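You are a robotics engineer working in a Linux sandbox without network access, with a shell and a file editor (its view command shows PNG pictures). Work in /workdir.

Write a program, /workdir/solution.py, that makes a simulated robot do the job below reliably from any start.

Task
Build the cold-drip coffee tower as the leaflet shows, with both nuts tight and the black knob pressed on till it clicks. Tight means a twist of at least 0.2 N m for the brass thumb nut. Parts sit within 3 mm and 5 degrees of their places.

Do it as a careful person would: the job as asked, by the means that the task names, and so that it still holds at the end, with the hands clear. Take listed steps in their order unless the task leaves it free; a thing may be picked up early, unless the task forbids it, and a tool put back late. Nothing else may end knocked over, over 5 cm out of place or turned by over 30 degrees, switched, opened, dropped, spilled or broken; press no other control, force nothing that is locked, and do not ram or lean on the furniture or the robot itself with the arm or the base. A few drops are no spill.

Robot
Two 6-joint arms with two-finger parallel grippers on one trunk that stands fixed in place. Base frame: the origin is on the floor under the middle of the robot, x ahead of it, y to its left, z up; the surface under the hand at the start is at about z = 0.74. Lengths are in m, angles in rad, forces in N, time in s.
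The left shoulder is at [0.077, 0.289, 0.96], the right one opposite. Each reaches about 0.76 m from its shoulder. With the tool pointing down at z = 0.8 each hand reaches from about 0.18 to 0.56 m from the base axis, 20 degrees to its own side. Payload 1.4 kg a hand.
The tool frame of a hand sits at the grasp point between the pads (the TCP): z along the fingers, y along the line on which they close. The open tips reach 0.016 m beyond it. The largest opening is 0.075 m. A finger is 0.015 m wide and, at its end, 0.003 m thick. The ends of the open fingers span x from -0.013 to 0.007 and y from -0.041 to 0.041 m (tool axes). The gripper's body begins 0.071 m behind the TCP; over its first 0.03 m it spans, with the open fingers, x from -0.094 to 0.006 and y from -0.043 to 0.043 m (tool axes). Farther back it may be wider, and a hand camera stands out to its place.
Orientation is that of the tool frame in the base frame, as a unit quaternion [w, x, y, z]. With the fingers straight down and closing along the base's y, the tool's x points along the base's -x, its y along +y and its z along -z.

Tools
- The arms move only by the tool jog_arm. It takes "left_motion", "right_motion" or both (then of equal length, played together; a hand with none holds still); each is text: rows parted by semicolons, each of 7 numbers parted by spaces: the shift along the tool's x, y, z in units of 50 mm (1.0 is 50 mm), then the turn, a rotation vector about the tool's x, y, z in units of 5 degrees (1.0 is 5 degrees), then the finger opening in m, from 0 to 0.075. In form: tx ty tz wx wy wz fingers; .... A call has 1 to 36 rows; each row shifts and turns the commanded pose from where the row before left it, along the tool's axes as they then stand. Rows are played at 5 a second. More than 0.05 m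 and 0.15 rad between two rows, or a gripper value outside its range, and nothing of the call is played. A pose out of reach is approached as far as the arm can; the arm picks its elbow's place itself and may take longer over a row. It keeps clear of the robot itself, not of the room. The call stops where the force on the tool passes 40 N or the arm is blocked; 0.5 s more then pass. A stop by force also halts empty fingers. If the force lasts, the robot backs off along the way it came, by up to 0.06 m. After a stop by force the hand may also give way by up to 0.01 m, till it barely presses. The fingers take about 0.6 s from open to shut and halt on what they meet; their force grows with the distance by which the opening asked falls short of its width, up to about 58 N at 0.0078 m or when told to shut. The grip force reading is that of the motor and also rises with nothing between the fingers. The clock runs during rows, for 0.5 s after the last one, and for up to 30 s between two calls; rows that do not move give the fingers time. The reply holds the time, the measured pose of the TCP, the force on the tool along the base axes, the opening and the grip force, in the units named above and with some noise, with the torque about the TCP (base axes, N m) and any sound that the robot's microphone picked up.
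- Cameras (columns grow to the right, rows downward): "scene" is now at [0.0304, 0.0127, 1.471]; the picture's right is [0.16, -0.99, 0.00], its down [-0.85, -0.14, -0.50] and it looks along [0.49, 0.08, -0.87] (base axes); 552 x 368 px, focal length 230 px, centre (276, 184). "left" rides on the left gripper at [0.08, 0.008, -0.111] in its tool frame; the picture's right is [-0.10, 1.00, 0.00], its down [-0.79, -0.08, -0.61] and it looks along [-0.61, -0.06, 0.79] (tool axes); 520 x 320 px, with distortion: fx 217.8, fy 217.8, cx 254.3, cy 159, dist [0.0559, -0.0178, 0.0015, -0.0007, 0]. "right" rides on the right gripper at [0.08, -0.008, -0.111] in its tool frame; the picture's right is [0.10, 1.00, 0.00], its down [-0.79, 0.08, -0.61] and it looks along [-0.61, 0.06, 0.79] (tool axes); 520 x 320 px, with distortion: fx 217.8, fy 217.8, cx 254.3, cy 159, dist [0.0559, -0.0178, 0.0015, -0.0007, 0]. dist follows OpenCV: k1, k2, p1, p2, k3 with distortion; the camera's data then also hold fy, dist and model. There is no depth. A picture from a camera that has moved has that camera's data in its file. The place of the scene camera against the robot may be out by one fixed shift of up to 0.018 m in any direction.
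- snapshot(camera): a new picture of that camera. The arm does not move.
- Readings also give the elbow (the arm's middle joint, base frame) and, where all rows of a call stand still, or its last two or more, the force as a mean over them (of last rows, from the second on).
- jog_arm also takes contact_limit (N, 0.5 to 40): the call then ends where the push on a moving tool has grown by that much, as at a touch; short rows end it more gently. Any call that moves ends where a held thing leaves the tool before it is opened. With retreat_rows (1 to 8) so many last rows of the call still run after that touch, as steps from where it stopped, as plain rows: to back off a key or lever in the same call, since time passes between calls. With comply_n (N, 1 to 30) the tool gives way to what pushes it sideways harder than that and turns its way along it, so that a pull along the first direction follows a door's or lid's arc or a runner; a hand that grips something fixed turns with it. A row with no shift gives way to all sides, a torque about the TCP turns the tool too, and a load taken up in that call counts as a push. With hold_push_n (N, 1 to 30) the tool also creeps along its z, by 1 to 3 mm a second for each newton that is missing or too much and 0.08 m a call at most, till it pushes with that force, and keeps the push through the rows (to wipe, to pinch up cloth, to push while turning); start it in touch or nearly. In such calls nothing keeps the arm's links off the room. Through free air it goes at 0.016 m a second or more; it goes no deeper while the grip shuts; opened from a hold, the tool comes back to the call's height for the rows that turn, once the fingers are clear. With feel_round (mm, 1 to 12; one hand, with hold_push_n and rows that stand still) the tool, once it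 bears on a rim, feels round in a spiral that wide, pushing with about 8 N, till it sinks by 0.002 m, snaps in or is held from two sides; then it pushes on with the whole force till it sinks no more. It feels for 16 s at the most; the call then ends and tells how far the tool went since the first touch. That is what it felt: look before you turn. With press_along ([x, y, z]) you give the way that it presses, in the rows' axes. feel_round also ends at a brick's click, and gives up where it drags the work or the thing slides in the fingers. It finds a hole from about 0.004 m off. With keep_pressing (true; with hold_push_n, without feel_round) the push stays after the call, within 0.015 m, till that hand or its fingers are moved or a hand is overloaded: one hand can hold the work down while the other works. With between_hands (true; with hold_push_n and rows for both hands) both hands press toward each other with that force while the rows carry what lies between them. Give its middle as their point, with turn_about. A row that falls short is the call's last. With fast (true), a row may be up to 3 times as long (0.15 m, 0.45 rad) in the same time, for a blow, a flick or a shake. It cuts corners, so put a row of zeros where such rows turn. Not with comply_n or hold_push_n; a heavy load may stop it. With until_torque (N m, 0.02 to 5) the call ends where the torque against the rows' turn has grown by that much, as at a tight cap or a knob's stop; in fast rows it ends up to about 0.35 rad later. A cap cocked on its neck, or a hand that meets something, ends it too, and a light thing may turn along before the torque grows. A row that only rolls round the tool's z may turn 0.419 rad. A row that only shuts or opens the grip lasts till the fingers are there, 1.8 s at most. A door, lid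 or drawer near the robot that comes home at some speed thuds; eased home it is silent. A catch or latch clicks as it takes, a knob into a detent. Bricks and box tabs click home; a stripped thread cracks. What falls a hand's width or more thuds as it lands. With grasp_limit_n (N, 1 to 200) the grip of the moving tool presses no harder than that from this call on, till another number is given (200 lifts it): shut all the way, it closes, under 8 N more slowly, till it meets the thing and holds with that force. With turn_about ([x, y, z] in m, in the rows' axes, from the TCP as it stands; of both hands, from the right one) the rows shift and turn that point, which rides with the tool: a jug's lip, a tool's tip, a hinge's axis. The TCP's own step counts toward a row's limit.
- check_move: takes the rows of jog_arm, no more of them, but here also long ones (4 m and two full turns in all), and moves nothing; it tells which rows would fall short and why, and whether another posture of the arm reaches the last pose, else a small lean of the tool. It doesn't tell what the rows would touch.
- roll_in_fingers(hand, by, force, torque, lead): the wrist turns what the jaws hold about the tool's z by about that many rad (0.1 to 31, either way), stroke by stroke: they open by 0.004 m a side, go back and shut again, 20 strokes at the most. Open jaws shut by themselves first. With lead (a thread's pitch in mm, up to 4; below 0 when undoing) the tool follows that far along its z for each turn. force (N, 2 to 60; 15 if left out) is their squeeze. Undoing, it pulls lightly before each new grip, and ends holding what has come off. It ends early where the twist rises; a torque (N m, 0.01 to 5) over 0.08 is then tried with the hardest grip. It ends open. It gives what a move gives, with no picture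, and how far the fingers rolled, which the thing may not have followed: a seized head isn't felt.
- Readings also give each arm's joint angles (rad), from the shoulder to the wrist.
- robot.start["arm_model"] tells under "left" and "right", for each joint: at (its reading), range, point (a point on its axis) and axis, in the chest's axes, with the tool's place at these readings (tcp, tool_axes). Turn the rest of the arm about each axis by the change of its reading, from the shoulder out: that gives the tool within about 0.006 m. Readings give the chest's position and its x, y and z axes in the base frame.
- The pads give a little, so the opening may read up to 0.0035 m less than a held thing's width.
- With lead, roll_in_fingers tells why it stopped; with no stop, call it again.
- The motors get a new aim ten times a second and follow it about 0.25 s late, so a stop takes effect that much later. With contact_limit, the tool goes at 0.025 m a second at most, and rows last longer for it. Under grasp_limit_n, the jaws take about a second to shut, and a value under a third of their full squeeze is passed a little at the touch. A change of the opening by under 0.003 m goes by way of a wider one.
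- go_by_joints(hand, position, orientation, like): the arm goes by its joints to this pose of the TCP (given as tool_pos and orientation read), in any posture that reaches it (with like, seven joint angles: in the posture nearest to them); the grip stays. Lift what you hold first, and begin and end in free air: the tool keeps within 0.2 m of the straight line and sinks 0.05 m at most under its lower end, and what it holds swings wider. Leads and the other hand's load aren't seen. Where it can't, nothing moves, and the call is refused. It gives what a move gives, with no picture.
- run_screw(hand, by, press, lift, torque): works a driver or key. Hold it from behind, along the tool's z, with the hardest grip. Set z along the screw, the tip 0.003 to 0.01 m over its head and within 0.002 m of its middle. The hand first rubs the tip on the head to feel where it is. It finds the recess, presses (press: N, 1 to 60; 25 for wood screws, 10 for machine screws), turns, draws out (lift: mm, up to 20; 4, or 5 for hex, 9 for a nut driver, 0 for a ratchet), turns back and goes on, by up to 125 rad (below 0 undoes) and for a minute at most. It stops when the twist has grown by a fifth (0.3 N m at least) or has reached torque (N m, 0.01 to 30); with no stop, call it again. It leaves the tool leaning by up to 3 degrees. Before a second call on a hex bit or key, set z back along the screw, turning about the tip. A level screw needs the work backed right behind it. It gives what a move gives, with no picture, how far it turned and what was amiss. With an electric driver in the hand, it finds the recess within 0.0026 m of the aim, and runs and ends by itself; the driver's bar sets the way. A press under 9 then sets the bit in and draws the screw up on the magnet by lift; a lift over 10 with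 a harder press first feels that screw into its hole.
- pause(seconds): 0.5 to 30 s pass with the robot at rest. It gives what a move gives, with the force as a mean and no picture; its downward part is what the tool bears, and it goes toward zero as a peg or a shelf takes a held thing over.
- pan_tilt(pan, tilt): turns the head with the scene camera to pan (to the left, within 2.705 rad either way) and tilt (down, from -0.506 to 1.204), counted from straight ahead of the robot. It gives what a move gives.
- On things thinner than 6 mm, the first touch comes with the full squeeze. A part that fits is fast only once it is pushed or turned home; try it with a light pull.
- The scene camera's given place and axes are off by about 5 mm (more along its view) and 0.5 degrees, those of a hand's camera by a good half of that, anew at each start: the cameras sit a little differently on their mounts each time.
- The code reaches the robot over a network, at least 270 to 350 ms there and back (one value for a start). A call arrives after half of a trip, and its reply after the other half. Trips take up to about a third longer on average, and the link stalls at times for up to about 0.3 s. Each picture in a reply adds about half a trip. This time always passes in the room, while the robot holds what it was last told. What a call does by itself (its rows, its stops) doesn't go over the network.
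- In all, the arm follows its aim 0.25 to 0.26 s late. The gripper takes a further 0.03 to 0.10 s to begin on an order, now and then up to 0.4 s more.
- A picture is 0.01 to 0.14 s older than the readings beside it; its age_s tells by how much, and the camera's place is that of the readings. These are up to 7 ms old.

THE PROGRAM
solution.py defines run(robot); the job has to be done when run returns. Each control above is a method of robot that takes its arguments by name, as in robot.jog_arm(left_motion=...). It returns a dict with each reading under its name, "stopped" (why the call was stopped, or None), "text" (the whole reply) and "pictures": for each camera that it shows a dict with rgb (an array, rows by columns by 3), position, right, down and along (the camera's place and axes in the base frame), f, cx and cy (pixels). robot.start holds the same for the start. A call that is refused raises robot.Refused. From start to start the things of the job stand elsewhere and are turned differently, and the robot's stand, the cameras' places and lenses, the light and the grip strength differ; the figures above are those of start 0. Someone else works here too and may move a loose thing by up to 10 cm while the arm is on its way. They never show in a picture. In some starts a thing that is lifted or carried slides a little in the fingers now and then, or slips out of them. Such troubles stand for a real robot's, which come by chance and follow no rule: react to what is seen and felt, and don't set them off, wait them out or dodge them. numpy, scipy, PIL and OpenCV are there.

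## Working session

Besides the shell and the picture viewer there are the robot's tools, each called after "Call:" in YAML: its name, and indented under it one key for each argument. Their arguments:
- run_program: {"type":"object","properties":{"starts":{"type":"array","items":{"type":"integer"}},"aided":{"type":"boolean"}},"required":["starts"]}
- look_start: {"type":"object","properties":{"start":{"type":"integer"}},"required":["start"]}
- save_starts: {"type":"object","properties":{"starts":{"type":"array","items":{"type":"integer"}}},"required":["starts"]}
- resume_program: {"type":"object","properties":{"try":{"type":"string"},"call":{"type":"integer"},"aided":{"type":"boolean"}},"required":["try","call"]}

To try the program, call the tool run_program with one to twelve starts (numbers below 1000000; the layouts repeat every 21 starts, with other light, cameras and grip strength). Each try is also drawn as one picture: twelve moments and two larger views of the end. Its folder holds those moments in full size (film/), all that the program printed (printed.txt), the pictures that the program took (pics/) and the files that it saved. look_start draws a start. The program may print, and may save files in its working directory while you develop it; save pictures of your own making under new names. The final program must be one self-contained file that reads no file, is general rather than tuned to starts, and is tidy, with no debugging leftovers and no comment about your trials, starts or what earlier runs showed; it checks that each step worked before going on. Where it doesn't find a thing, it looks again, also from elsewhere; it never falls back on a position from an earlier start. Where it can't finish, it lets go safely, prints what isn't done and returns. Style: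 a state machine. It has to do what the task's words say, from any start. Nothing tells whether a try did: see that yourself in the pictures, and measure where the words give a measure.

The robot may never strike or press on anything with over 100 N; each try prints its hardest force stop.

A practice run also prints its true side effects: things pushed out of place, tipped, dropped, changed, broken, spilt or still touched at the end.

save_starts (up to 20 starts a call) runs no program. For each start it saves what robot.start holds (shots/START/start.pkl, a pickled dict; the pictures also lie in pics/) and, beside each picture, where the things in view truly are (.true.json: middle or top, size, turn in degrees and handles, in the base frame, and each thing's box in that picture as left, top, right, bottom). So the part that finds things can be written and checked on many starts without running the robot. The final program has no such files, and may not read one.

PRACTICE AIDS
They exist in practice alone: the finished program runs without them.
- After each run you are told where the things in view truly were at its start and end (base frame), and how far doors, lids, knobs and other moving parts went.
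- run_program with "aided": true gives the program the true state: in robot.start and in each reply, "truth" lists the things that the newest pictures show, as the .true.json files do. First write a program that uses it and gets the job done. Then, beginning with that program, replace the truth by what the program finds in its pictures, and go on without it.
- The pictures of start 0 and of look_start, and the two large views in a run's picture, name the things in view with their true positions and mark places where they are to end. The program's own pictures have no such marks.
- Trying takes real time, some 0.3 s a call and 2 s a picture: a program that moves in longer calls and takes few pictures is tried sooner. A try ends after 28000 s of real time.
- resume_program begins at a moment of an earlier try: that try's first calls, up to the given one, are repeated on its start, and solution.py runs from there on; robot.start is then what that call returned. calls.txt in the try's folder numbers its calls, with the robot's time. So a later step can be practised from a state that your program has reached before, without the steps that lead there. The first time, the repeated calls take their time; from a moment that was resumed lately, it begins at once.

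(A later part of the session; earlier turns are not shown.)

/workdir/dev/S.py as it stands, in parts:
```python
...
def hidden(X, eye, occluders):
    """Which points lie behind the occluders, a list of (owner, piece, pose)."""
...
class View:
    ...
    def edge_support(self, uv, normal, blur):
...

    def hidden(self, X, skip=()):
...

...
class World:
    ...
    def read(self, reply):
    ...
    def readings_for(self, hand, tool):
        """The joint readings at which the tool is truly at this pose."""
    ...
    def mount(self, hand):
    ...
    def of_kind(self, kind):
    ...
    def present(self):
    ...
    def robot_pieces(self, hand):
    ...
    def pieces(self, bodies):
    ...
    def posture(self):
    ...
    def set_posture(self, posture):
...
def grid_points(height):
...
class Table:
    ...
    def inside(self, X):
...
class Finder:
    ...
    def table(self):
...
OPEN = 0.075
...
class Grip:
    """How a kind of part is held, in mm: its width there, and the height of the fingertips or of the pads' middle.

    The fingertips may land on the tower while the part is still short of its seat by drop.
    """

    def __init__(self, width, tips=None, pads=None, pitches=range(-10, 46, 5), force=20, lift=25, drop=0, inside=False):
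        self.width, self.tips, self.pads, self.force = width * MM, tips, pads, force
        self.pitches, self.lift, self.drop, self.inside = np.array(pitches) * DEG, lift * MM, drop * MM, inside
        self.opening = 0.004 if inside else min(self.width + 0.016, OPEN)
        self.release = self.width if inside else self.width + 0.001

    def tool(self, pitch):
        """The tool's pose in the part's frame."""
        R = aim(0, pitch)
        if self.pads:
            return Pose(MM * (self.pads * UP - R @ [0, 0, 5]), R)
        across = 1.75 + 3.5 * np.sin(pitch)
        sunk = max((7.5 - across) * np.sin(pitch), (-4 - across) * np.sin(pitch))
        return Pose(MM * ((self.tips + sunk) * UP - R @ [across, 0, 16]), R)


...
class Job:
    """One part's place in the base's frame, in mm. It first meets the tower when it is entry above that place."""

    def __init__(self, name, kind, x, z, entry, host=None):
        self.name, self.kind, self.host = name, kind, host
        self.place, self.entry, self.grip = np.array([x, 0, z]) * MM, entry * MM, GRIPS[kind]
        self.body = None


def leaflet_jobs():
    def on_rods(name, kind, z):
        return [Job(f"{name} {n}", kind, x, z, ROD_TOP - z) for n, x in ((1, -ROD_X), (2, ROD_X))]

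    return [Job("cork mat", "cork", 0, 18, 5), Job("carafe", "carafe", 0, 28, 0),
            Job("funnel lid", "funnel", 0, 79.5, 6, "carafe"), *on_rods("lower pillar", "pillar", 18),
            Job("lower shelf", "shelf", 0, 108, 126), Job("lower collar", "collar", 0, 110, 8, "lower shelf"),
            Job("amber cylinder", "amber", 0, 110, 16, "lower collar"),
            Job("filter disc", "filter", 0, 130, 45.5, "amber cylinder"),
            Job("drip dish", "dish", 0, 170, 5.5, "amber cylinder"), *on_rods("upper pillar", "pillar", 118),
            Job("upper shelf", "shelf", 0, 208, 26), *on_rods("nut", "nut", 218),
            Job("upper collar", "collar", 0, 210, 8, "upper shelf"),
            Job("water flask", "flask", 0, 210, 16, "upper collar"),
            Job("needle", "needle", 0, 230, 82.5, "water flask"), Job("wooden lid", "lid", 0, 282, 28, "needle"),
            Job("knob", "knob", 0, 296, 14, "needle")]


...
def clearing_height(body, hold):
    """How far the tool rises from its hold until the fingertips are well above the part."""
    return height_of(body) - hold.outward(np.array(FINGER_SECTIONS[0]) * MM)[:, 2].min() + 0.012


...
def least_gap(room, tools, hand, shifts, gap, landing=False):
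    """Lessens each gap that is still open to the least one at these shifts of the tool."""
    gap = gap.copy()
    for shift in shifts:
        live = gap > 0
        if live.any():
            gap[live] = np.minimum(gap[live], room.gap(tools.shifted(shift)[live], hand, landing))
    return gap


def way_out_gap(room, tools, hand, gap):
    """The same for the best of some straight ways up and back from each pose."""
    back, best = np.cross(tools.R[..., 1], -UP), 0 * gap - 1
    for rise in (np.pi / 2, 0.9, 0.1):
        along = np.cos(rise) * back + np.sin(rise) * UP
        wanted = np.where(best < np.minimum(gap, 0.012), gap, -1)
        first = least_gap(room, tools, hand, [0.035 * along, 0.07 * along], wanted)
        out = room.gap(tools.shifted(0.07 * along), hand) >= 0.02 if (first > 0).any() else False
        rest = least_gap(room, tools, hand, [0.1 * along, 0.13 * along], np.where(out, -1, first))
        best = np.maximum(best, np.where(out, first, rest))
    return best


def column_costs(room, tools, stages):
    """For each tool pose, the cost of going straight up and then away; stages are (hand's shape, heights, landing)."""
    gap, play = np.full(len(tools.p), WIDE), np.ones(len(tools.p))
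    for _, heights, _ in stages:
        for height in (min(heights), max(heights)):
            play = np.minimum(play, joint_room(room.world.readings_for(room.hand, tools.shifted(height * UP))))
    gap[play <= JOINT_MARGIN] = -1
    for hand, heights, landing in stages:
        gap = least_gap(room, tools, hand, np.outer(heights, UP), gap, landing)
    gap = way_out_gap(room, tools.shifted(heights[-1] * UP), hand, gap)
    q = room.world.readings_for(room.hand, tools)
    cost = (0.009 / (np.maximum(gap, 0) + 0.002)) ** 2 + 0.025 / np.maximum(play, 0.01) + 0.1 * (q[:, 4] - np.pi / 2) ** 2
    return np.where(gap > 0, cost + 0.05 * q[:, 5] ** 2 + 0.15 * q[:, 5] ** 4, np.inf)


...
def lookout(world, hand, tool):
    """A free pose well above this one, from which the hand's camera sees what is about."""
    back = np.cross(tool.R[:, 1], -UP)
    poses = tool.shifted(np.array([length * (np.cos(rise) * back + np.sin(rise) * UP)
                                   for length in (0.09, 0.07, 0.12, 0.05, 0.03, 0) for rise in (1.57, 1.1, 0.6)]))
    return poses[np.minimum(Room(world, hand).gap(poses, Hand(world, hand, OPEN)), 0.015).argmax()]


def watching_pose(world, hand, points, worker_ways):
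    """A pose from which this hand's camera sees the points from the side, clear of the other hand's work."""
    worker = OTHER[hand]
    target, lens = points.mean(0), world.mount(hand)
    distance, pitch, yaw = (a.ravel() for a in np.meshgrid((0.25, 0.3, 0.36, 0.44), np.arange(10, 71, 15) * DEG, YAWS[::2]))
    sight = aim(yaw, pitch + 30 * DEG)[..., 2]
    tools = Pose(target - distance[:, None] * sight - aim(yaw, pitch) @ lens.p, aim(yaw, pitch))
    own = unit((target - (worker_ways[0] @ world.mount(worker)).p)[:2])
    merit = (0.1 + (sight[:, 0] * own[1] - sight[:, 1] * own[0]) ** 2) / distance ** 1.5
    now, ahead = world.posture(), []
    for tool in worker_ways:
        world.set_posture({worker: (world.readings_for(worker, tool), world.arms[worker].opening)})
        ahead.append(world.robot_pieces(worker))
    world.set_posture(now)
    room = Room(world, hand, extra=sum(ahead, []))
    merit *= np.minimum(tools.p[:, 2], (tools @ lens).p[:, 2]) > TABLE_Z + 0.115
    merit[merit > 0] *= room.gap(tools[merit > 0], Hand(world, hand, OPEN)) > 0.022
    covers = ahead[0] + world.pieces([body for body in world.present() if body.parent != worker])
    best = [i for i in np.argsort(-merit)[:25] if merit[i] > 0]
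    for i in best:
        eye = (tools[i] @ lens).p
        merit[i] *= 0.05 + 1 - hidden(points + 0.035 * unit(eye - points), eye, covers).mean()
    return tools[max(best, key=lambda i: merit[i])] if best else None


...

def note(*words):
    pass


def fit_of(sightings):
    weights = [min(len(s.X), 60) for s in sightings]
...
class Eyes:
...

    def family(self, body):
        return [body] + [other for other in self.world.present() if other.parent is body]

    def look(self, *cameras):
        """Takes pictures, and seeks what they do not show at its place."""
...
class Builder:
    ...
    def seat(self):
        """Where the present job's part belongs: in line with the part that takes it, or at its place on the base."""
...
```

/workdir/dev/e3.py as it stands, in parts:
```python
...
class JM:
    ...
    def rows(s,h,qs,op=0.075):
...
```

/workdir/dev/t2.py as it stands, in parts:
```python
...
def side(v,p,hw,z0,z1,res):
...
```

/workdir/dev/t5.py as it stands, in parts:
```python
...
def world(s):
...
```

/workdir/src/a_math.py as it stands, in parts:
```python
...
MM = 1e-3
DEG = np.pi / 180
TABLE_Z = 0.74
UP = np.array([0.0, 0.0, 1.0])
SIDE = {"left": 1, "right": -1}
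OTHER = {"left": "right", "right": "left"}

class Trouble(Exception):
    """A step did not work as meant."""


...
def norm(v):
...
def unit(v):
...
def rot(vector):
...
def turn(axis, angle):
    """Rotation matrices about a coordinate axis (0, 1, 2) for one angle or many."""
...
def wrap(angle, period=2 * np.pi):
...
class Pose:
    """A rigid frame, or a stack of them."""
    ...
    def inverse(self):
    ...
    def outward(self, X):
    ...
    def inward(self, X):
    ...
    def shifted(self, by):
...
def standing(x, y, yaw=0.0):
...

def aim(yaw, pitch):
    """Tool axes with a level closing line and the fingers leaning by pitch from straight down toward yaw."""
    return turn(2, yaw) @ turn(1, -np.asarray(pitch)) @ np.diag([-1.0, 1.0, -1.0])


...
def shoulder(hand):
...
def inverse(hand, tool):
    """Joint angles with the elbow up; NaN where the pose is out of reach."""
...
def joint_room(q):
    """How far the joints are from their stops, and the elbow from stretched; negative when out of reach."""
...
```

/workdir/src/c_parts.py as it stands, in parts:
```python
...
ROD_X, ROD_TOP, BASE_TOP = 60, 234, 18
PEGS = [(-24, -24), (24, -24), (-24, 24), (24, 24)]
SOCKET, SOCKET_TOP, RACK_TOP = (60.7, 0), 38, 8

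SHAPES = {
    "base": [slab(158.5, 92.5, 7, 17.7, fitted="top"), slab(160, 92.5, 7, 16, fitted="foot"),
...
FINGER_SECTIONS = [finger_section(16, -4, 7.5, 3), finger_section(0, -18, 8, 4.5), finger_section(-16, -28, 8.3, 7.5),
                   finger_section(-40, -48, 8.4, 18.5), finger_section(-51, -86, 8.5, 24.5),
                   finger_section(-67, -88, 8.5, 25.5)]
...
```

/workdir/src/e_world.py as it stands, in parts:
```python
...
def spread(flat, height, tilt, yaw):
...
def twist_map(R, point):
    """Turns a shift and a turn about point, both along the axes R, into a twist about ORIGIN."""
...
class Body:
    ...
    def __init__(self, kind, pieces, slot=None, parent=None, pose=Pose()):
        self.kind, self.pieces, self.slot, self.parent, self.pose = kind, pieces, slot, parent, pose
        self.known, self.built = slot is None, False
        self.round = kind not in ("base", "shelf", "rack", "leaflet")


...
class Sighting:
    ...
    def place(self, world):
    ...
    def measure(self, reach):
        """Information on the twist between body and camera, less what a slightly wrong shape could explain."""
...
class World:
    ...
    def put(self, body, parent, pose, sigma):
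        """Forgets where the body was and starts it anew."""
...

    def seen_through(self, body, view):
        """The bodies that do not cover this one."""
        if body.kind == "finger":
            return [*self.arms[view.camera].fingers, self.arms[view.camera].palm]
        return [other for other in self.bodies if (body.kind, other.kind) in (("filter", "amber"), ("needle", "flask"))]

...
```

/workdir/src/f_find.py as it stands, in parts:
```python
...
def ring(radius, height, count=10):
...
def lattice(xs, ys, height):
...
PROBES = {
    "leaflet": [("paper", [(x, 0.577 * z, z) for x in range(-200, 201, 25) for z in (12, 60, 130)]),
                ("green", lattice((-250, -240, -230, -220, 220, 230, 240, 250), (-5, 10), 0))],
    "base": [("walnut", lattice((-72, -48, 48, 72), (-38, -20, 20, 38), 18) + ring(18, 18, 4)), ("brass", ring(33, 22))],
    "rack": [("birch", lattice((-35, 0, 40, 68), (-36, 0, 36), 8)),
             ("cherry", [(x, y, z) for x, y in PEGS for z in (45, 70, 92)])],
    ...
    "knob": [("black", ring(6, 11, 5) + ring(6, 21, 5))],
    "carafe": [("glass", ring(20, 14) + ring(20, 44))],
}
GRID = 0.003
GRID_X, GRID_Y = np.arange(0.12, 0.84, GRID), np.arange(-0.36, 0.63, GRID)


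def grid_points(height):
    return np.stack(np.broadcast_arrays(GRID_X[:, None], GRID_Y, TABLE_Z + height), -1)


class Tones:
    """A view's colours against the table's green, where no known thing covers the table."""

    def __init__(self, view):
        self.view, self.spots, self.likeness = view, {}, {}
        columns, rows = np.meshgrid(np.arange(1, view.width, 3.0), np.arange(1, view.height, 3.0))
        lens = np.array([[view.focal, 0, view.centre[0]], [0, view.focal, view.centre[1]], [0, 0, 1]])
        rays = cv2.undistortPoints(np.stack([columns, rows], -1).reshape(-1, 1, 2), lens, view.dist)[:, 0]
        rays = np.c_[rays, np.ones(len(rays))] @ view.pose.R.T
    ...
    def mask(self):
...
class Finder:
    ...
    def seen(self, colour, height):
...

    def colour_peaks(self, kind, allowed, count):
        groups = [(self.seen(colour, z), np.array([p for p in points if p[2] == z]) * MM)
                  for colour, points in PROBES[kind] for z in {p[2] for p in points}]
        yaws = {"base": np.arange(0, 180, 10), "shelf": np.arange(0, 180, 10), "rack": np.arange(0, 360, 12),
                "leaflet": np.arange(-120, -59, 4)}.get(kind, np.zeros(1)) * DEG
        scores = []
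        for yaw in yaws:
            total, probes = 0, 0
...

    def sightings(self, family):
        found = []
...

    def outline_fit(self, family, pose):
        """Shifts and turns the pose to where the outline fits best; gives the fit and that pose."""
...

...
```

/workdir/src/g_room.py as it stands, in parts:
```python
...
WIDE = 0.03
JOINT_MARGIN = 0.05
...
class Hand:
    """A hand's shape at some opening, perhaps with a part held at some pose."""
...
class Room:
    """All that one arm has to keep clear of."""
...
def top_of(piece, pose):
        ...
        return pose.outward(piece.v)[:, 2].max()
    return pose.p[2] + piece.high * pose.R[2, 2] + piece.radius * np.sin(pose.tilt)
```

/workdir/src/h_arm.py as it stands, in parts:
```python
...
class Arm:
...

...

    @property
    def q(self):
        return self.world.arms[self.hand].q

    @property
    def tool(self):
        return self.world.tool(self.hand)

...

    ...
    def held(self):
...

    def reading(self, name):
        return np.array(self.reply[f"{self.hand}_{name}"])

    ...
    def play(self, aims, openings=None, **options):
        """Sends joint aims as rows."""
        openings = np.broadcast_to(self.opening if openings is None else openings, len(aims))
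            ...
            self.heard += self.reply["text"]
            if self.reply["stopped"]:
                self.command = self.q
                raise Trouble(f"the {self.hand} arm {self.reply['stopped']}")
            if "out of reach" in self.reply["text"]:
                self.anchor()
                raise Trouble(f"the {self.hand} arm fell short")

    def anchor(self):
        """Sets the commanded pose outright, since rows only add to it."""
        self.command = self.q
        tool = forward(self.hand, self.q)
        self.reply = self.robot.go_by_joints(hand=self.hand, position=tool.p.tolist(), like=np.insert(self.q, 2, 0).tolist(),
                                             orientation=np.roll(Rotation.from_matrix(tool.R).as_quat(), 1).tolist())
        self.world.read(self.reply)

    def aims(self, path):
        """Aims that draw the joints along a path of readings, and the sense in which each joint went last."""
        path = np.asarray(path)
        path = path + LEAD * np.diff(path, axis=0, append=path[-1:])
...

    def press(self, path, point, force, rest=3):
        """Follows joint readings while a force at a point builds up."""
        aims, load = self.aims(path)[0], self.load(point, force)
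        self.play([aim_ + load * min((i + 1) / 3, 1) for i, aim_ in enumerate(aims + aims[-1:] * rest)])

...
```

```bash
cd /workdir; cp -r src tmp/src_ctx6; cat > src/i_plan.py <<'E'


# ---------------------------------------------------------------- what goes where, and how it is held

class Grip:
    """How a kind of part is held, in mm: its width there, and the height of the fingertips or of the pads' middle.

    The fingertips may land on the tower while the part is still short of its seat by drop.
    """

    def __init__(self, width, tips=None, pads=None, pitches=(-10, 45), force=20, lift=25, drop=0, inside=False):
        self.width, self.tips, self.pads, self.force = width * MM, tips, pads, force
        self.pitches = np.arange(pitches[0], pitches[1] + 1, 5) * DEG
        self.lift, self.drop, self.inside = lift * MM, drop * MM, inside
        self.opening = 0.004 if inside else min(self.width + 0.016, OPEN)
        self.release = self.width if inside else self.width + 0.001
        self.shut = self.width + 0.02 if inside else 0

    def tool(self, pitch):
        """The tool's pose in the part's frame."""
        R = aim(0, pitch)
        if self.pads:
            return Pose(MM * (self.pads * UP - R @ [0, 0, 5]), R)
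        across = 1.75 + 3.5 * np.sin(pitch)
        sunk = max((7.5 - across) * np.sin(pitch), (-4 - across) * np.sin(pitch))
        return Pose(MM * ((self.tips + sunk) * UP - R @ [across, 0, 16]), R)


GRIPS = {
    "cork": Grip(59.6, tips=3.5, drop=1.5, pitches=(-20, 60)), "carafe": Grip(58, pads=44, pitches=(0, 60)),
    "funnel": Grip(57.6, tips=5.5, drop=0.5, pitches=(-20, 60)),
    "pillar": Grip(17.6, pads=77, pitches=(20, 80), force=30, lift=55), "shelf": Grip(30, tips=1.5, inside=True),
    "collar": Grip(49.6, tips=7, drop=1), "amber": Grip(52, pads=52, pitches=(0, 70)), "filter": Grip(12, tips=33),
    "dish": Grip(51.6, tips=5, drop=0.5, pitches=(-10, 50)), "nut": Grip(26, tips=3.5, pitches=(15, 50)),
    "flask": Grip(58, pads=63, pitches=(0, 70)), "needle": Grip(11.2, pads=61, pitches=(25, 80), lift=40),
    "lid": Grip(58, tips=4.5, drop=1), "knob": Grip(23.3, pads=20, pitches=(15, 60), force=40),
}
ANY_PITCH = np.arange(-45, 101, 5) * DEG
YAWS = np.arange(-180, 180, 6) * DEG
HOVER = 0.016


class Job:
    """One part's place in the base's frame, in mm.

    The part first meets the tower when it is entry above that place, and has some play in the part that hosts it.
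    A job with a spot only sets a part aside there.
    """

    def __init__(self, name, kind, x=0, z=0, entry=0, host=None, play=0, spot=None):
        self.name, self.kind, self.host, self.spot = name, kind, host, spot
        self.place, self.entry, self.play, self.grip = np.array([x, 0, z]) * MM, entry * MM, play * MM, GRIPS[kind]
        self.body, self.done, self.fast = None, False, kind not in ("nut", "knob")


def leaflet_jobs():
    def on_rods(name, kind, z):
        return [Job(f"{name} {n}", kind, x, z, ROD_TOP - z) for n, x in ((1, -ROD_X), (2, ROD_X))]

    return [Job("cork mat", "cork", 0, 18, 5), Job("carafe", "carafe", 0, 28, play=5),
            Job("funnel lid", "funnel", 0, 79.5, 6, "carafe", 1), *on_rods("lower pillar", "pillar", 18),
            Job("lower shelf", "shelf", 0, 108, 126), Job("lower collar", "collar", 0, 110, 8, "lower shelf"),
            Job("amber cylinder", "amber", 0, 110, 16, "lower collar", 1),
            Job("filter disc", "filter", 0, 130, 45.5, "amber cylinder", 1),
            Job("drip dish", "dish", 0, 170, 5.5, "amber cylinder", 1), *on_rods("upper pillar", "pillar", 118),
            Job("upper shelf", "shelf", 0, 208, 26), *on_rods("nut", "nut", 218),
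            Job("upper collar", "collar", 0, 210, 8, "upper shelf"),
            Job("water flask", "flask", 0, 210, 16, "upper collar", 1),
            Job("needle", "needle", 0, 230, 82.5, "water flask"), Job("wooden lid", "lid", 0, 282, 28, "needle"),
            Job("knob", "knob", 0, 296, 14, "needle")]


def height_of(body, pose=Pose()):
    return max(top_of(piece, pose) for piece in body.pieces if piece.solid)


def radius_of(body):
    return max(piece.radius if isinstance(piece, Turned) else piece.bound for piece in body.pieces)


def lowest_tip(tool):
    return tool.outward(np.array(FINGER_SECTIONS[0]) * MM)[:, 2].min()


def clearing_height(body, pose, tool):
    """How far the tool rises from its hold until the fingertips are well above the part."""
    return height_of(body, pose) - lowest_tip(tool) + 0.012


def stance(pose):
    """A part's frame without any turn about its own axis; upright unless the part lies on its side."""
    return Pose(pose.p, rot(unit(np.cross(UP, pose.R[:, 2])) * pose.tilt * lying(pose)))


class Take:
    """A hand and its hold on a part, with the cost of taking the part so at each heading of the tool."""

    def __init__(self, body, hand, pitch, hold, yaws, costs):
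        self.body, self.hand, self.pitch, self.hold, self.yaws, self.costs = body, hand, pitch, hold, yaws, costs


class Plan:
    """A job with the take that serves it, and the tool's headings where it takes the part and where it leaves it."""

    def __init__(self, job, take, take_yaw, leave_yaw, sweep, cost):
        self.job, self.body, self.hand, self.pitch, self.hold = job, take.body, take.hand, take.pitch, take.hold
        self.take_yaw, self.leave_yaw, self.sweep, self.cost = take_yaw, leave_yaw, sweep, cost

    def tool(self, frame, yaw):
        return frame @ Pose(R=turn(2, yaw)) @ self.hold


def least_gap(room, tools, hand, shifts, gap, landing=False):
    """Lessens each gap that is still open to the least one at these shifts of the tool."""
    gap = gap.copy()
    for shift in shifts:
        live = gap > 0
        if live.any():
            gap[live] = np.minimum(gap[live], room.gap(tools.shifted(shift)[live], hand, landing))
    return gap


def way_out_gap(room, tools, hand, gap):
    """The same for the best of some straight ways up and back from each pose."""
    back, best = np.cross(tools.R[..., 1], -UP), 0 * gap - 1
    for rise in (np.pi / 2, 0.9, 0.1):
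        along = np.cos(rise) * back + np.sin(rise) * UP
        wanted = np.where(best < np.minimum(gap, 0.012), gap, -1)
        first = least_gap(room, tools, hand, [0.035 * along, 0.07 * along], wanted)
        out = room.gap(tools.shifted(0.07 * along), hand) >= 0.02 if (first > 0).any() else False
        rest = least_gap(room, tools, hand, [0.1 * along, 0.13 * along], np.where(out, -1, first))
        best = np.maximum(best, np.where(out, first, rest))
    return best


def column_costs(room, tools, stages):
    """For each tool pose, the cost of going straight up and then away; stages are (hand's shape, heights, landing)."""
    gap, play = np.full(len(tools.p), WIDE), np.ones(len(tools.p))
    for _, heights, _ in stages:
        for height in (min(heights), max(heights)):
            play = np.minimum(play, joint_room(room.world.readings_for(room.hand, tools.shifted(height * UP))))
    gap[play <= JOINT_MARGIN] = -1
    for hand, heights, landing in stages:
        gap = least_gap(room, tools, hand, np.outer(heights, UP), gap, landing)
    gap = way_out_gap(room, tools.shifted(heights[-1] * UP), hand, gap)
    q = room.world.readings_for(room.hand, tools)
    cost = (0.009 / (np.maximum(gap, 0) + 0.002)) ** 2 + 0.025 / np.maximum(play, 0.01)
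    cost += 0.1 * (q[:, 4] - np.pi / 2) ** 2 + 0.05 * q[:, 5] ** 2 + 0.15 * q[:, 5] ** 4
    return np.where(gap > 0, cost, np.inf)


def steps_up(height):
    return np.linspace(0, height, int(height / 0.02) + 2)


def holds(frame, grip, pitch):
    """Holds with the headings that they allow: any on an upright part, else along it with the tips off the table."""
    if not lying(frame):
        return [(grip.tool(pitch), YAWS)]
    found = []
    for yaw in np.arctan2(frame.R[1, 2], frame.R[0, 2]) + np.array([0, np.pi]):
        turned = frame @ Pose(R=turn(2, yaw))
        tool = turned @ grip.tool(pitch)
        if tool.R[2, 2] < -0.3:
            tool = tool.shifted(max(TABLE_Z + 0.002 - lowest_tip(tool), 0) * UP)
            found.append((turned.inverse() @ tool, np.array([yaw])))
    return found


def takes(world, body, pitches):
    """The ways in which either hand can take the body."""
    grip, frame, found = GRIPS[body.kind], stance(world.pose(body)), []
    for hand in SIDE:
        room, empty = Room(world, hand, [body], alone=True), Hand(world, hand, grip.opening)
        for pitch in pitches:
            for hold, yaws in holds(frame, grip, pitch):
                tools = frame @ Pose(R=turn(2, yaws)) @ hold
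                clear, full = clearing_height(body, frame, tools[0]), Hand(world, hand, grip.width, body, hold.inverse())
                costs = column_costs(room, tools, [(empty, steps_up(clear), True), (full, [grip.lift], False),
                                                   (empty, [clear], False)])
                if np.isfinite(costs).any():
                    found.append(Take(body, hand, pitch, hold, yaws, costs))
    return found


def leave_costs(world, take, job, seat, yaws):
    tools = Pose(seat.p + job.grip.drop * UP, turn(2, yaws)) @ take.hold
    top = max(job.entry + HOVER, clearing_height(take.body, Pose(), take.hold))
    return column_costs(Room(world, take.hand, [take.body], alone=True), tools,
                        [(Hand(world, take.hand, job.grip.release), steps_up(top), True)])


def free_sweep(world, take, point):
    """How far the tool can swing both ways about the vertical through the point, from each heading."""
    tools = Pose(point, turn(2, YAWS)) @ take.hold
    q = world.readings_for(take.hand, tools)
    free = (joint_room(q) > 0.15) & (abs(q[:, 4] - np.pi / 2) < 1.15)
    free &= Room(world, take.hand, alone=True).gap(tools, Hand(world, take.hand, 0.044), landing=True) > 0.006
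    apart = abs(wrap(YAWS[:, None] - YAWS[~free]))
    return np.maximum(apart.min(1) - (YAWS[1] - YAWS[0]), 0)


def plans(world, job, seat, options):
    """Those of the takes that can also set their part on the seat."""
    found = []
    for take in options:
        if take.body.round:
            starts, costs, ends = np.full(len(YAWS), take.yaws[take.costs.argmin()]), take.costs.min(), YAWS
        else:
            starts, costs = np.tile(take.yaws, 2), np.tile(take.costs, 2)
            ends = starts + wrap(seat.yaw - world.pose(take.body).yaw, np.pi) + np.repeat([0, np.pi], len(take.yaws))
        leave, sweep = leave_costs(world, take, job, seat, ends), 0 * ends
        if job.kind == "nut" and not job.spot:
            sweep = free_sweep(world, take, seat.p + job.entry * UP)
            leave = np.where(sweep > 0.5, leave + 8 / np.maximum(sweep, 0.5), np.inf)
        total = costs + 0.4 * leave + 0.8 * (take.pitch - 0.2) ** 2
        i = total.argmin()
        if np.isfinite(total[i]):
            found.append(Plan(job, take, starts[i], ends[i], sweep[i], total[i]))
            found[-1].take_cost = (costs + 0 * ends)[i]
    return found


def free_spots(world, body):
    """A few places on the table with much room around them, near the body and within easy reach."""
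    X = grid_points(0.004)[::5, ::5].reshape(-1, 3)
    room = world.table.inside(X)
    for _, piece, pose in world.pieces([other for other in world.present() if other is not body]):
        room = np.minimum(room, np.min([piece.distance(pose.inward(X + height * UP)) for height in (0, 0.04)], 0))
    room -= radius_of(body)
    reach = np.min([norm((X - shoulder(hand))[:, :2]) for hand in SIDE], 0)
    merit = np.minimum(room, 0.05) - 0.05 * norm(X - world.pose(body).p) - 0.3 * np.maximum(abs(reach - 0.35) - 0.06, 0)
    merit[(room < 0.015) | (X[:, 0] < 0.24) | (norm(X - world.pose(body).p) < 0.04)] = -1
    spots = []
    while len(spots) < 4 and merit.max() > -1:
        spots.append(X[merit.argmax()])
        merit[norm(X - spots[-1]) < 0.08] = -1
    return [standing(x, y, 0 if body.round else world.pose(body).yaw) for x, y, _ in spots]


def aside_plans(world, body, options):
    """Plans that set the body upright on a free spot; the needle stands in its socket."""
    if body.kind == "needle":
        spots, entry = [world.pose(rack) @ IN_SOCKET for rack in world.of_kind("rack")], 25
    else:
        spots, entry = free_spots(world, body), 0
    options, found = sorted(options, key=lambda take: take.costs.min())[:8], []
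    for rank, spot in enumerate(spots):
        for plan in plans(world, Job(f"{body.kind} aside", body.kind, entry=entry, spot=spot), spot, options):
            plan.cost += 0.3 * rank
            found.append(plan)
    return found


def blockers(world, body):
    """The fewest loose neighbours that have to go before the body can be taken with ease."""
    def easy():
        return any(take.costs.min() < 4 for take in takes(world, body, ANY_PITCH[::2]))

    def apart(other):
        return norm(world.pose(other).p - world.pose(body).p)

    near = [other for other in world.present() if other.parent is None and other.kind in GRIPS and 0 < apart(other) < 0.17]
    for other in near:
        other.known = False
    needed = []
    if easy():
        for other in sorted(near, key=apart, reverse=True):
            other.known = True
            if not easy():
                other.known = False
                needed.append(other)
    for other in near:
        other.known = True
    return needed[::-1]


def best_plan(world, job, seat, parts, failed):
    """The cheapest plan for the job; where there is no fair one, a plan that first sets a part aside."""
    def cost(plan):
        alike = [other for other in failed if (other.body, other.hand) == (plan.body, plan.hand)]
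        return plan.cost + 4 * bool(plan.job.spot) + sum(3 / (1 + ((plan.pitch - other.pitch) / 0.2) ** 2) for other in alike)

    found = [plan for body in parts for plan in plans(world, job, seat, takes(world, body, job.grip.pitches))]
    if not any(plan.take_cost < 6 for plan in found):
        for body in parts:
            found += aside_plans(world, body, takes(world, body, ANY_PITCH))
    if not any(plan.take_cost < 6 for plan in found):
        for other in blockers(world, parts[0]):
            found += aside_plans(world, other, takes(world, other, ANY_PITCH))
    return min(found, key=cost, default=None)


def lookout(world, hand, tool):
    """A free pose well above this one, from which the hand's camera sees what is about."""
    back = np.cross(tool.R[:, 1], -UP)
    poses = tool.shifted(np.array([length * (np.cos(rise) * back + np.sin(rise) * UP)
                                   for length in (0.09, 0.07, 0.12, 0.05, 0.03, 0) for rise in (1.57, 1.1, 0.6)]))
    return poses[np.minimum(Room(world, hand).gap(poses, Hand(world, hand, OPEN)), 0.015).argmax()]


def watching_pose(world, hand, points, worker_ways):
    """A pose from which this hand's camera sees the points from the side, clear of the other hand's work."""
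    worker = OTHER[hand]
    target, lens = points.mean(0), world.mount(hand)
    distance, pitch, yaw = (a.ravel() for a in np.meshgrid((0.25, 0.3, 0.36, 0.44), np.arange(10, 71, 15) * DEG, YAWS[::2]))
    sight = aim(yaw, pitch + 30 * DEG)[..., 2]
    tools = Pose(target - distance[:, None] * sight - aim(yaw, pitch) @ lens.p, aim(yaw, pitch))
    own = unit((target - (worker_ways[0] @ world.mount(worker)).p)[:2])
    merit = (0.1 + (sight[:, 0] * own[1] - sight[:, 1] * own[0]) ** 2) / distance ** 1.5
    now, ahead = world.posture(), []
    for tool in worker_ways:
        world.set_posture({worker: (world.readings_for(worker, tool), world.arms[worker].opening)})
        ahead.append(world.robot_pieces(worker))
    world.set_posture(now)
    room = Room(world, hand, extra=sum(ahead, []))
    merit *= np.minimum(tools.p[:, 2], (tools @ lens).p[:, 2]) > TABLE_Z + 0.115
    merit[merit > 0] *= room.gap(tools[merit > 0], Hand(world, hand, OPEN)) > 0.022
    covers = ahead[0] + world.pieces([body for body in world.present() if body.parent != worker])
    best = [i for i in np.argsort(-merit)[:25] if merit[i] > 0]
    for i in best:
        eye = (tools[i] @ lens).p
        merit[i] *= 0.05 + 1 - hidden(points + 0.035 * unit(eye - points), eye, covers).mean()
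    return tools[max(best, key=lambda i: merit[i])] if best else None
E
python3 - <<'E'
import re
p='/workdir/src/a_math.py';s=open(p).read()
s=s.replace('''def aim(yaw, pitch):''','''def lying(pose):
    return pose.tilt > 0.6


def aim(yaw, pitch):''');open(p,'w').write(s)
p='/workdir/src/c_parts.py';s=open(p).read()
s=s.replace('''SOCKET, SOCKET_TOP, RACK_TOP = (60.7, 0), 38, 8
''','''SOCKET, SOCKET_TOP, RACK_TOP = (60.7, 0), 38, 8
IN_SOCKET = Pose(np.array([*SOCKET, SOCKET_TOP]) * MM)
''');open(p,'w').write(s)
p='/workdir/src/g_room.py';s=open(p).read()
s=s.replace("return pose.p[2] + piece.high * pose.R[2, 2] + piece.radius * np.sin(pose.tilt)","return pose.p[2] + max(piece.high * pose.R[2, 2], piece.low * pose.R[2, 2]) + piece.radius * np.sin(pose.tilt)");open(p,'w').write(s)
E
cat dev/viz.py | head -40; cat dev/build.py
```

```text
from S import *
import data,time,pickle
np.set_printoptions(precision=2,suppress=True,linewidth=200)
def draw(w,v,res=None,k=2,gam=.75,occ=False):
    im=cv2.resize(v.rgb[:,:,::-1],None,fx=k,fy=k,interpolation=cv2.INTER_CUBIC);im=(255*(im/255.)**gam).astype(np.uint8)
    if res is None: res={s.body:s for s in w.sightings(v)}
    if occ:
        for o,pc,pose in v.occluders:
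            if isinstance(pc,Limb):
                for X in pose.outward(np.array([pc.a,pc.a+pc.run])):
                    z=v.pose.inward(X)[2]
                    if z>.03: cv2.circle(im,tuple(int(x*k) for x in v.project(X)),int(k*v.focal*pc.radius/z),(0,255,0),1)
            elif o is None or (isinstance(o,Body) and o.slot is None):
                X=pose.outward(pc.skin(.01));X=X[v.shows(X)]
                for p in v.project(X): cv2.circle(im,(int((p[0]+.5)*k),int((p[1]+.5)*k)),0,(0,255,255),-1)
    for b,s in res.items():
        for p in v.project(w.pose(b).outward(s.X)): cv2.circle(im,(int((p[0]+.5)*k),int((p[1]+.5)*k)),1 if k>3 else 0,(0,0,255) if s.fit>=.4 or s.fit==0 else (255,0,255),-1)
    return im if v.camera=='scene' else im[::-1,::-1].copy()
def zoom(v,pieces,pose,size=390,pad=8,dots=True):
    X,t,n=v.outline(pieces,pose,2.5);P=pose.outward(X+3e-4*n);keep=v.shows(P);keep[keep]=~v.hidden(P[keep]);uv=v.project(pose.outward(X[keep]))
    if not len(uv): return np.zeros((size,size,3),np.uint8)
    c=(uv.min(0)+uv.max(0))/2;h=np.ptp(uv,axis=0).max()/2+pad;s=size/2/h*(1 if v.camera=='scene' else -1)
    M=np.array([[s,0,size/2-s*c[0]],[0,s,size/2-s*c[1]]])
    im=cv2.warpAffine(v.rgb[:,:,::-1],M,(size,size),flags=cv2.INTER_CUBIC);im=(255*(im/255.)**.7).astype(np.uint8)
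    if dots:
      for p in uv@M[:,:2].T+M[:,2]: cv2.circle(im,(int(round(p[0])),int(round(p[1]))),1,(0,0,255),-1)
    return im
def sheet(ims,cols,out='/workdir/tmp/a.png'):
    h=max(i.shape[0] for i in ims);w=max(i.shape[1] for i in ims)
    ims=[cv2.copyMakeBorder(i,0,h-i.shape[0],0,w-i.shape[1],0) for i in ims]
    while len(ims)%cols: ims.append(ims[0]*0)
    cv2.imwrite(out,np.vstack([np.hstack(ims[i:i+cols]) for i in range(0,len(ims),cols)]))
def topview(v,z,x0,x1,y0,y1,res,frame=Pose()):
    gx,gy=np.meshgrid(np.arange(x1,x0,-res),np.arange(y1,y0,-res),indexing='ij')
    X=frame.outward(np.stack([gx,gy,0*gx+z],-1).reshape(-1,3));uv=v.project(X).reshape(*gx.shape,2).astype(np.float32)
    return cv2.remap(v.rgb[:,:,::-1].copy(),uv,None,cv2.INTER_CUBIC)
def truth_world(rec,s):
    w=World(rec[0][2]);T=data.truth(s)
    P=np.array([t[1:3] for t in T if t[0]=='pillar']);yaw=[t[3] for t in T if t[0]=='pillar'][0]*DEG
    rack=w.add('rack');w.put(rack,None,standing(*P.mean(0),yaw),spread(3e-4,1e-4,1e-3,.01))
import glob,sys
def source(upto='z'):
    return ''.join(open(f).read() for f in sorted(glob.glob('/workdir/src/[a-z]_*.py')) if f.split('/')[-1][0]<=upto)
def lib(upto='z'):
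    open('/workdir/dev/S.py','w').write(source(upto))
if __name__=='__main__':
    lib()
    if len(sys.argv)>1:
        open('/workdir/solution.py','w').write(source()+''.join(open(f).read() for f in sys.argv[1:] if f!='-'))
```

```bash
cd /workdir; python3 - <<'E'
p='/workdir/src/f_find.py';s=open(p).read()
s=s.replace('''    "carafe": [("glass", ring(20, 14) + ring(20, 44))],
}
''','''    "carafe": [("glass", ring(20, 14) + ring(20, 44))],
    "pillar": [("cherry", [(0, 0, z) for z in (15, 35, 55, 75)])],
    "needle": [],
}
# How a part that has fallen over rests: its colour, and the two points (r, z) of its profile that touch the table.
FALLEN = {
    "pillar": ("cherry", (8.8, 0), (8.8, 90)), "amber": ("amber", (26, 17), (26, 65)), "flask": ("blue", (29, 17), (29, 77)),
    "carafe": ("glass", (29, 1), (29, 57)), "needle": ("steel", (7, 4.5), (5.6, 66)), "knob": ("black", (11.7, 13), (11.6, 23)),
}
''')
s=s.replace('''class Tones:''','''def rests(kind, fallen):
    """The ways in which a part may rest: its pose over a point on the table, its probes there, and headings to try."""
    yaws = {"base": np.arange(0, 180, 10), "shelf": np.arange(0, 180, 10), "rack": np.arange(0, 360, 12),
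            "leaflet": np.arange(-120, -59, 4)}.get(kind, np.zeros(1)) * DEG
    found = [(Pose(), PROBES[kind], yaws)] if PROBES[kind] else []
    if fallen and kind in FALLEN:
        colour, (r0, z0), (r1, z1) = FALLEN[kind]
        R = turn(1, np.arctan2(z1 - z0, r1 - r0))
        xs = np.linspace(-0.4, 0.4, 6) * (z1 - z0)
        probes = [(colour, lattice(xs, (-0.5 * r0, 0, 0.5 * r0) if r0 > 10 else (0,), round(r0)))]
        found.append((Pose(-R @ [r0 + r1, 0, z0 + z1] * MM / 2, R), probes, np.arange(0, 180, 10) * DEG))
    return found


class Tones:''')
a=s.index('    def colour_peaks(');b=s.index('    def sightings(self, family)')
s=s[:a]+'''    def colour_peaks(self, probes, yaws, allowed, count):
        groups = [(self.seen(colour, z), np.array([p for p in points if p[2] == z]) * MM)
                  for colour, points in probes for z in {p[2] for p in points}]
        groups = [(np.pad(layer, ((90, 90), (90, 90), (0, 0))), points) for layer, points in groups]
        scores = []
        for yaw in yaws:
            total = sum(layer[i:i + len(GRID_X), j:j + len(GRID_Y)] for layer, points in groups
                        for i, j in 90 + np.round(points @ turn(2, yaw).T / GRID).astype(int)[:, :2])
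            scores.append(total[..., 0] / (total[..., 1] + 0.25 * sum(len(points) for _, points in groups)))
        score, best = np.max(scores, 0) * allowed, np.argmax(scores, 0)
        peaks = []
        while len(peaks) < count and score.max() > max([0.15] + [0.5 * peak for peak, _ in peaks]):
            i, j = np.unravel_index(score.argmax(), score.shape)
            peaks.append((score[i, j], standing(GRID_X[i], GRID_Y[j], yaws[best[i, j]])))
            score[max(i - 4, 0):i + 5, max(j - 4, 0):j + 5] = 0
        return peaks

'''+s[b:]
a=s.index('    def outline_fit(')
s=s[:a]+'''    def outline_fit(self, family, pose, rest):
        """Shifts and turns the pose on the table to where the outline fits best; gives the fit and the body's pose."""
        body = family[0]
        body.parent, body.pose = None, pose @ rest
        reach = 0.02 if body.kind == "leaflet" else 0.008
        swing = 0.2 if lying(rest) else 0 if body.round else 0.06 if body.kind == "leaflet" else 0.12
        sightings = self.sightings(family)
        if not sightings:
            return 0, pose
        best = np.zeros(3)
        for blur, width in ((2.0, 1), (1.0, 0.35), (1.0, 0.12)):
            tries = best + self.world.rng.uniform(-1, 1, (300 if swing else 120, 3)) * [reach, reach, swing] * width
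            twists = (twist_map(np.eye(3), pose.p)[:, [0, 1, 5]] @ tries.T).astype(np.float32)
            score = 0
            for s in sightings:
                every = len(s.X) // 60 + 1
                moved = s.uv[::every] + np.moveaxis(s.motion[::every] @ twists, 2, 0)
                score = score + s.view.edge_support(moved, s.normal[::every], blur).sum(1)
            best = tries[np.argmax(score)]
        body.pose = standing(*(pose.p[:2] + best[:2]), pose.yaw + best[2]) @ rest
        for sighting in sightings:
            sighting.place(self.world).measure(1.0)
        weights = np.array([min(len(s.X), 40) * s.share for s in sightings])
        return weights @ [s.fit for s in sightings] / (weights.sum() + 2), body.pose

    def vacant(self, body):
        """The cells of the grid that no other thing takes up, and where the body was not sought in vain."""
        cells = self.world.table.inside(grid_points(0)) > -0.01
        for other in self.world.present():
            if other.parent is None:
                near = norm(grid_points(0) - other.pose.p) < 2 * other.pieces[0].bound + 0.03
                X = other.pose.inward(grid_points(0.003)[near])
                cells[near] &= np.min([piece.distance(X) for piece in other.pieces if piece.solid], 0) > 0.006
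        for point in body.decoys:
            cells &= norm(grid_points(0) - point) > 0.02
        return cells

    def find(self, body, fallen, allowed=True):
        """Puts the body where it is found among the allowed cells of the grid; tells whether it was."""
        family = self.world.family(body)
        before, allowed, tried = (body.parent, body.pose), allowed & self.vacant(body), []
        for rest, probes, yaws in rests(body.kind, fallen):
            for colour, pose in self.colour_peaks(probes, yaws, allowed, 5):
                for swing in np.arange(0, 360, 90 if body.kind == "rack" else 180 if lying(rest) else 360) * DEG:
                    fit, found = self.outline_fit(family, standing(*pose.p[:2], pose.yaw + swing), rest)
                    tried.append((fit * np.sqrt(colour), found))
        body.parent, body.pose = before
        score, pose = max(tried, key=lambda entry: entry[0], default=(0, None))
        note("find", body.kind, *sorted([entry[0] for entry in tried])[:-4:-1], pose and pose.p / MM, pose and pose.tilt / DEG)
        if score < 0.2:
            return False
        self.world.put(body, None, pose, spread(0.01, 2e-4, 1e-3, 0.05 if body.has_heading else 1e-3))
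        for view in self.views:
            view.occluders = view.occluders + self.world.pieces(family)
        for tones in self.tones:
            tones.mask()
        return True
'''
open(p,'w').write(s)
p='/workdir/src/e_world.py';s=open(p).read()
s=s.replace('''        self.known, self.built = slot is None, False
        self.round = kind not in ("base", "shelf", "rack", "leaflet")
''','''        self.known, self.built, self.decoys = slot is None, False, []
        self.round = kind not in ("base", "shelf", "rack", "leaflet")

    @property
    def has_heading(self):
        return not self.round or lying(self.pose)
''')
s=s.replace('''    def seen_through(self, body, view):''','''    def family(self, body):
        return [body] + [other for other in self.bodies if other.parent is body and other.known]

    def seen_through(self, body, view):''')
s=s.replace('''        return [other for other in self.bodies if (body.kind, other.kind) in (("filter", "amber"), ("needle", "flask"))]''',
'''        glass = {"filter": "amber", "needle": "flask"}.get(body.kind)
        return [] if body.built else self.of_kind(glass)''')
open(p,'w').write(s)
p='/workdir/src/a_math.py';s=open(p).read()
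s=s.replace('''class Trouble(Exception):''','''def note(*words):
    pass


class Trouble(Exception):''');open(p,'w').write(s)

p='/workdir/src/h_arm.py';s=open(p).read()
s=s.replace('''    def reading(self, name):''','''    @property
    def gripping(self):
        """Whether something halts the fingers short of the opening asked."""
        return abs(self.width - self.opening) > 0.0035

    def reading(self, name):''')
s=s.replace('''        """Sends joint aims as rows."""''','''        """Sends joint aims as rows; tells whether they ran to their end, which only a torque asked for may prevent."""''')
s=s.replace('''            if self.reply["stopped"]:
                self.command = self.q
                raise Trouble(f"the {self.hand} arm {self.reply['stopped']}")
            if "out of reach" in self.reply["text"]:
                self.anchor()
                raise Trouble(f"the {self.hand} arm fell short")
''','''            if self.reply["stopped"]:
                self.command = self.q
                if "until_torque" in options and "torque" in self.reply["stopped"]:
                    return False
                raise Trouble(f"the {self.hand} arm {self.reply['stopped']}")
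            if "out of reach" in self.reply["text"]:
                self.anchor()
                raise Trouble(f"the {self.hand} arm fell short")
            if self.held and self.opening == GRIPS[self.held.kind].shut and not self.gripping:
                raise Trouble(f"the {self.held.kind} has left the fingers")
        return True
''')
s=s.replace('''        self.reply = self.robot.go_by_joints(hand=self.hand, position=tool.p.tolist(), like=np.insert(self.q, 2, 0).tolist(),
                                             orientation=np.roll(Rotation.from_matrix(tool.R).as_quat(), 1).tolist())
        self.world.read(self.reply)''','''        try:
            self.reply = self.robot.go_by_joints(
                hand=self.hand, position=tool.p.tolist(), like=np.insert(self.q, 2, 0).tolist(),
                orientation=np.roll(Rotation.from_matrix(tool.R).as_quat(), 1).tolist())
        except self.robot.Refused:
            return
        self.world.read(self.reply)''')
s=s.replace('''    def press(self, path, point, force, rest=3):''','''    def press(self, path, point, force, rest=3, **options):''')
s=s.replace('''        self.play([aim_ + load * min((i + 1) / 3, 1) for i, aim_ in enumerate(aims + aims[-1:] * rest)])''',
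'''        return self.play([aim_ + load * min((i + 1) / 3, 1) for i, aim_ in enumerate(aims + aims[-1:] * rest)], **options)''')
open(p,'w').write(s)
E
grep -h "REPLY" runs/0*/log.txt | sed 's/^[0-9]* [0-9]* *//' | cut -c1-200 | sort | uniq -c | sort -rn | head -20
```

```text
      6 REPLY ['the left forearm leant on something, up to 5 N']
      4 REPLY ['the left forearm leant on something, up to 6 N']
      3 REPLY ['the left forearm leant on something, up to 7 N']
      3 REPLY ['the left forearm leant on something, up to 4 N']
      2 REPLY ['the left forearm leant on something, up to 8 N']
      1 REPLY ['the left forearm leant on something, up to 9 N']
      1 REPLY ['the left forearm leant on something, up to 14 N']
      1 REPLY ['the left forearm leant on something, up to 13 N']
      1 REPLY ['the left forearm leant on something, up to 11 N']
      1 REPLY ['stopped in row 9 (left hand): the held thing left the tool; the commanded pose is now the measured one']
      1 REPLY ['stopped in row 8 (left hand): the held thing left the tool; the commanded pose is now the measured one']
      1 REPLY ["right hand out of reach, approached as far as the arm can: row 12 (row 12: the arm would meet the robot's body; short by 0.006 m and 0.0 rad)"]
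      1 REPLY ["left hand out of reach, approached as far as the arm can: row 7 (row 7: the arm would meet the robot's body; short by 0.009 m and 0.0 rad)"]
      1 REPLY ["left hand out of reach, approached as far as the arm can: row 1 (row 1: the arm would meet the robot's body; short by 0.009 m and 0.017 rad)"]
      1 REPLY ["left hand out of reach, approached as far as the arm can: row 1 (row 1: the arm would meet the robot's body; short by 0.008 m and 0.017 rad)"]
      1 REPLY ["left hand out of reach, approached as far as the arm can: row 1 (row 1: the arm can't take that pose from this posture; short by 0.0 m and 0.07 rad)"]
```

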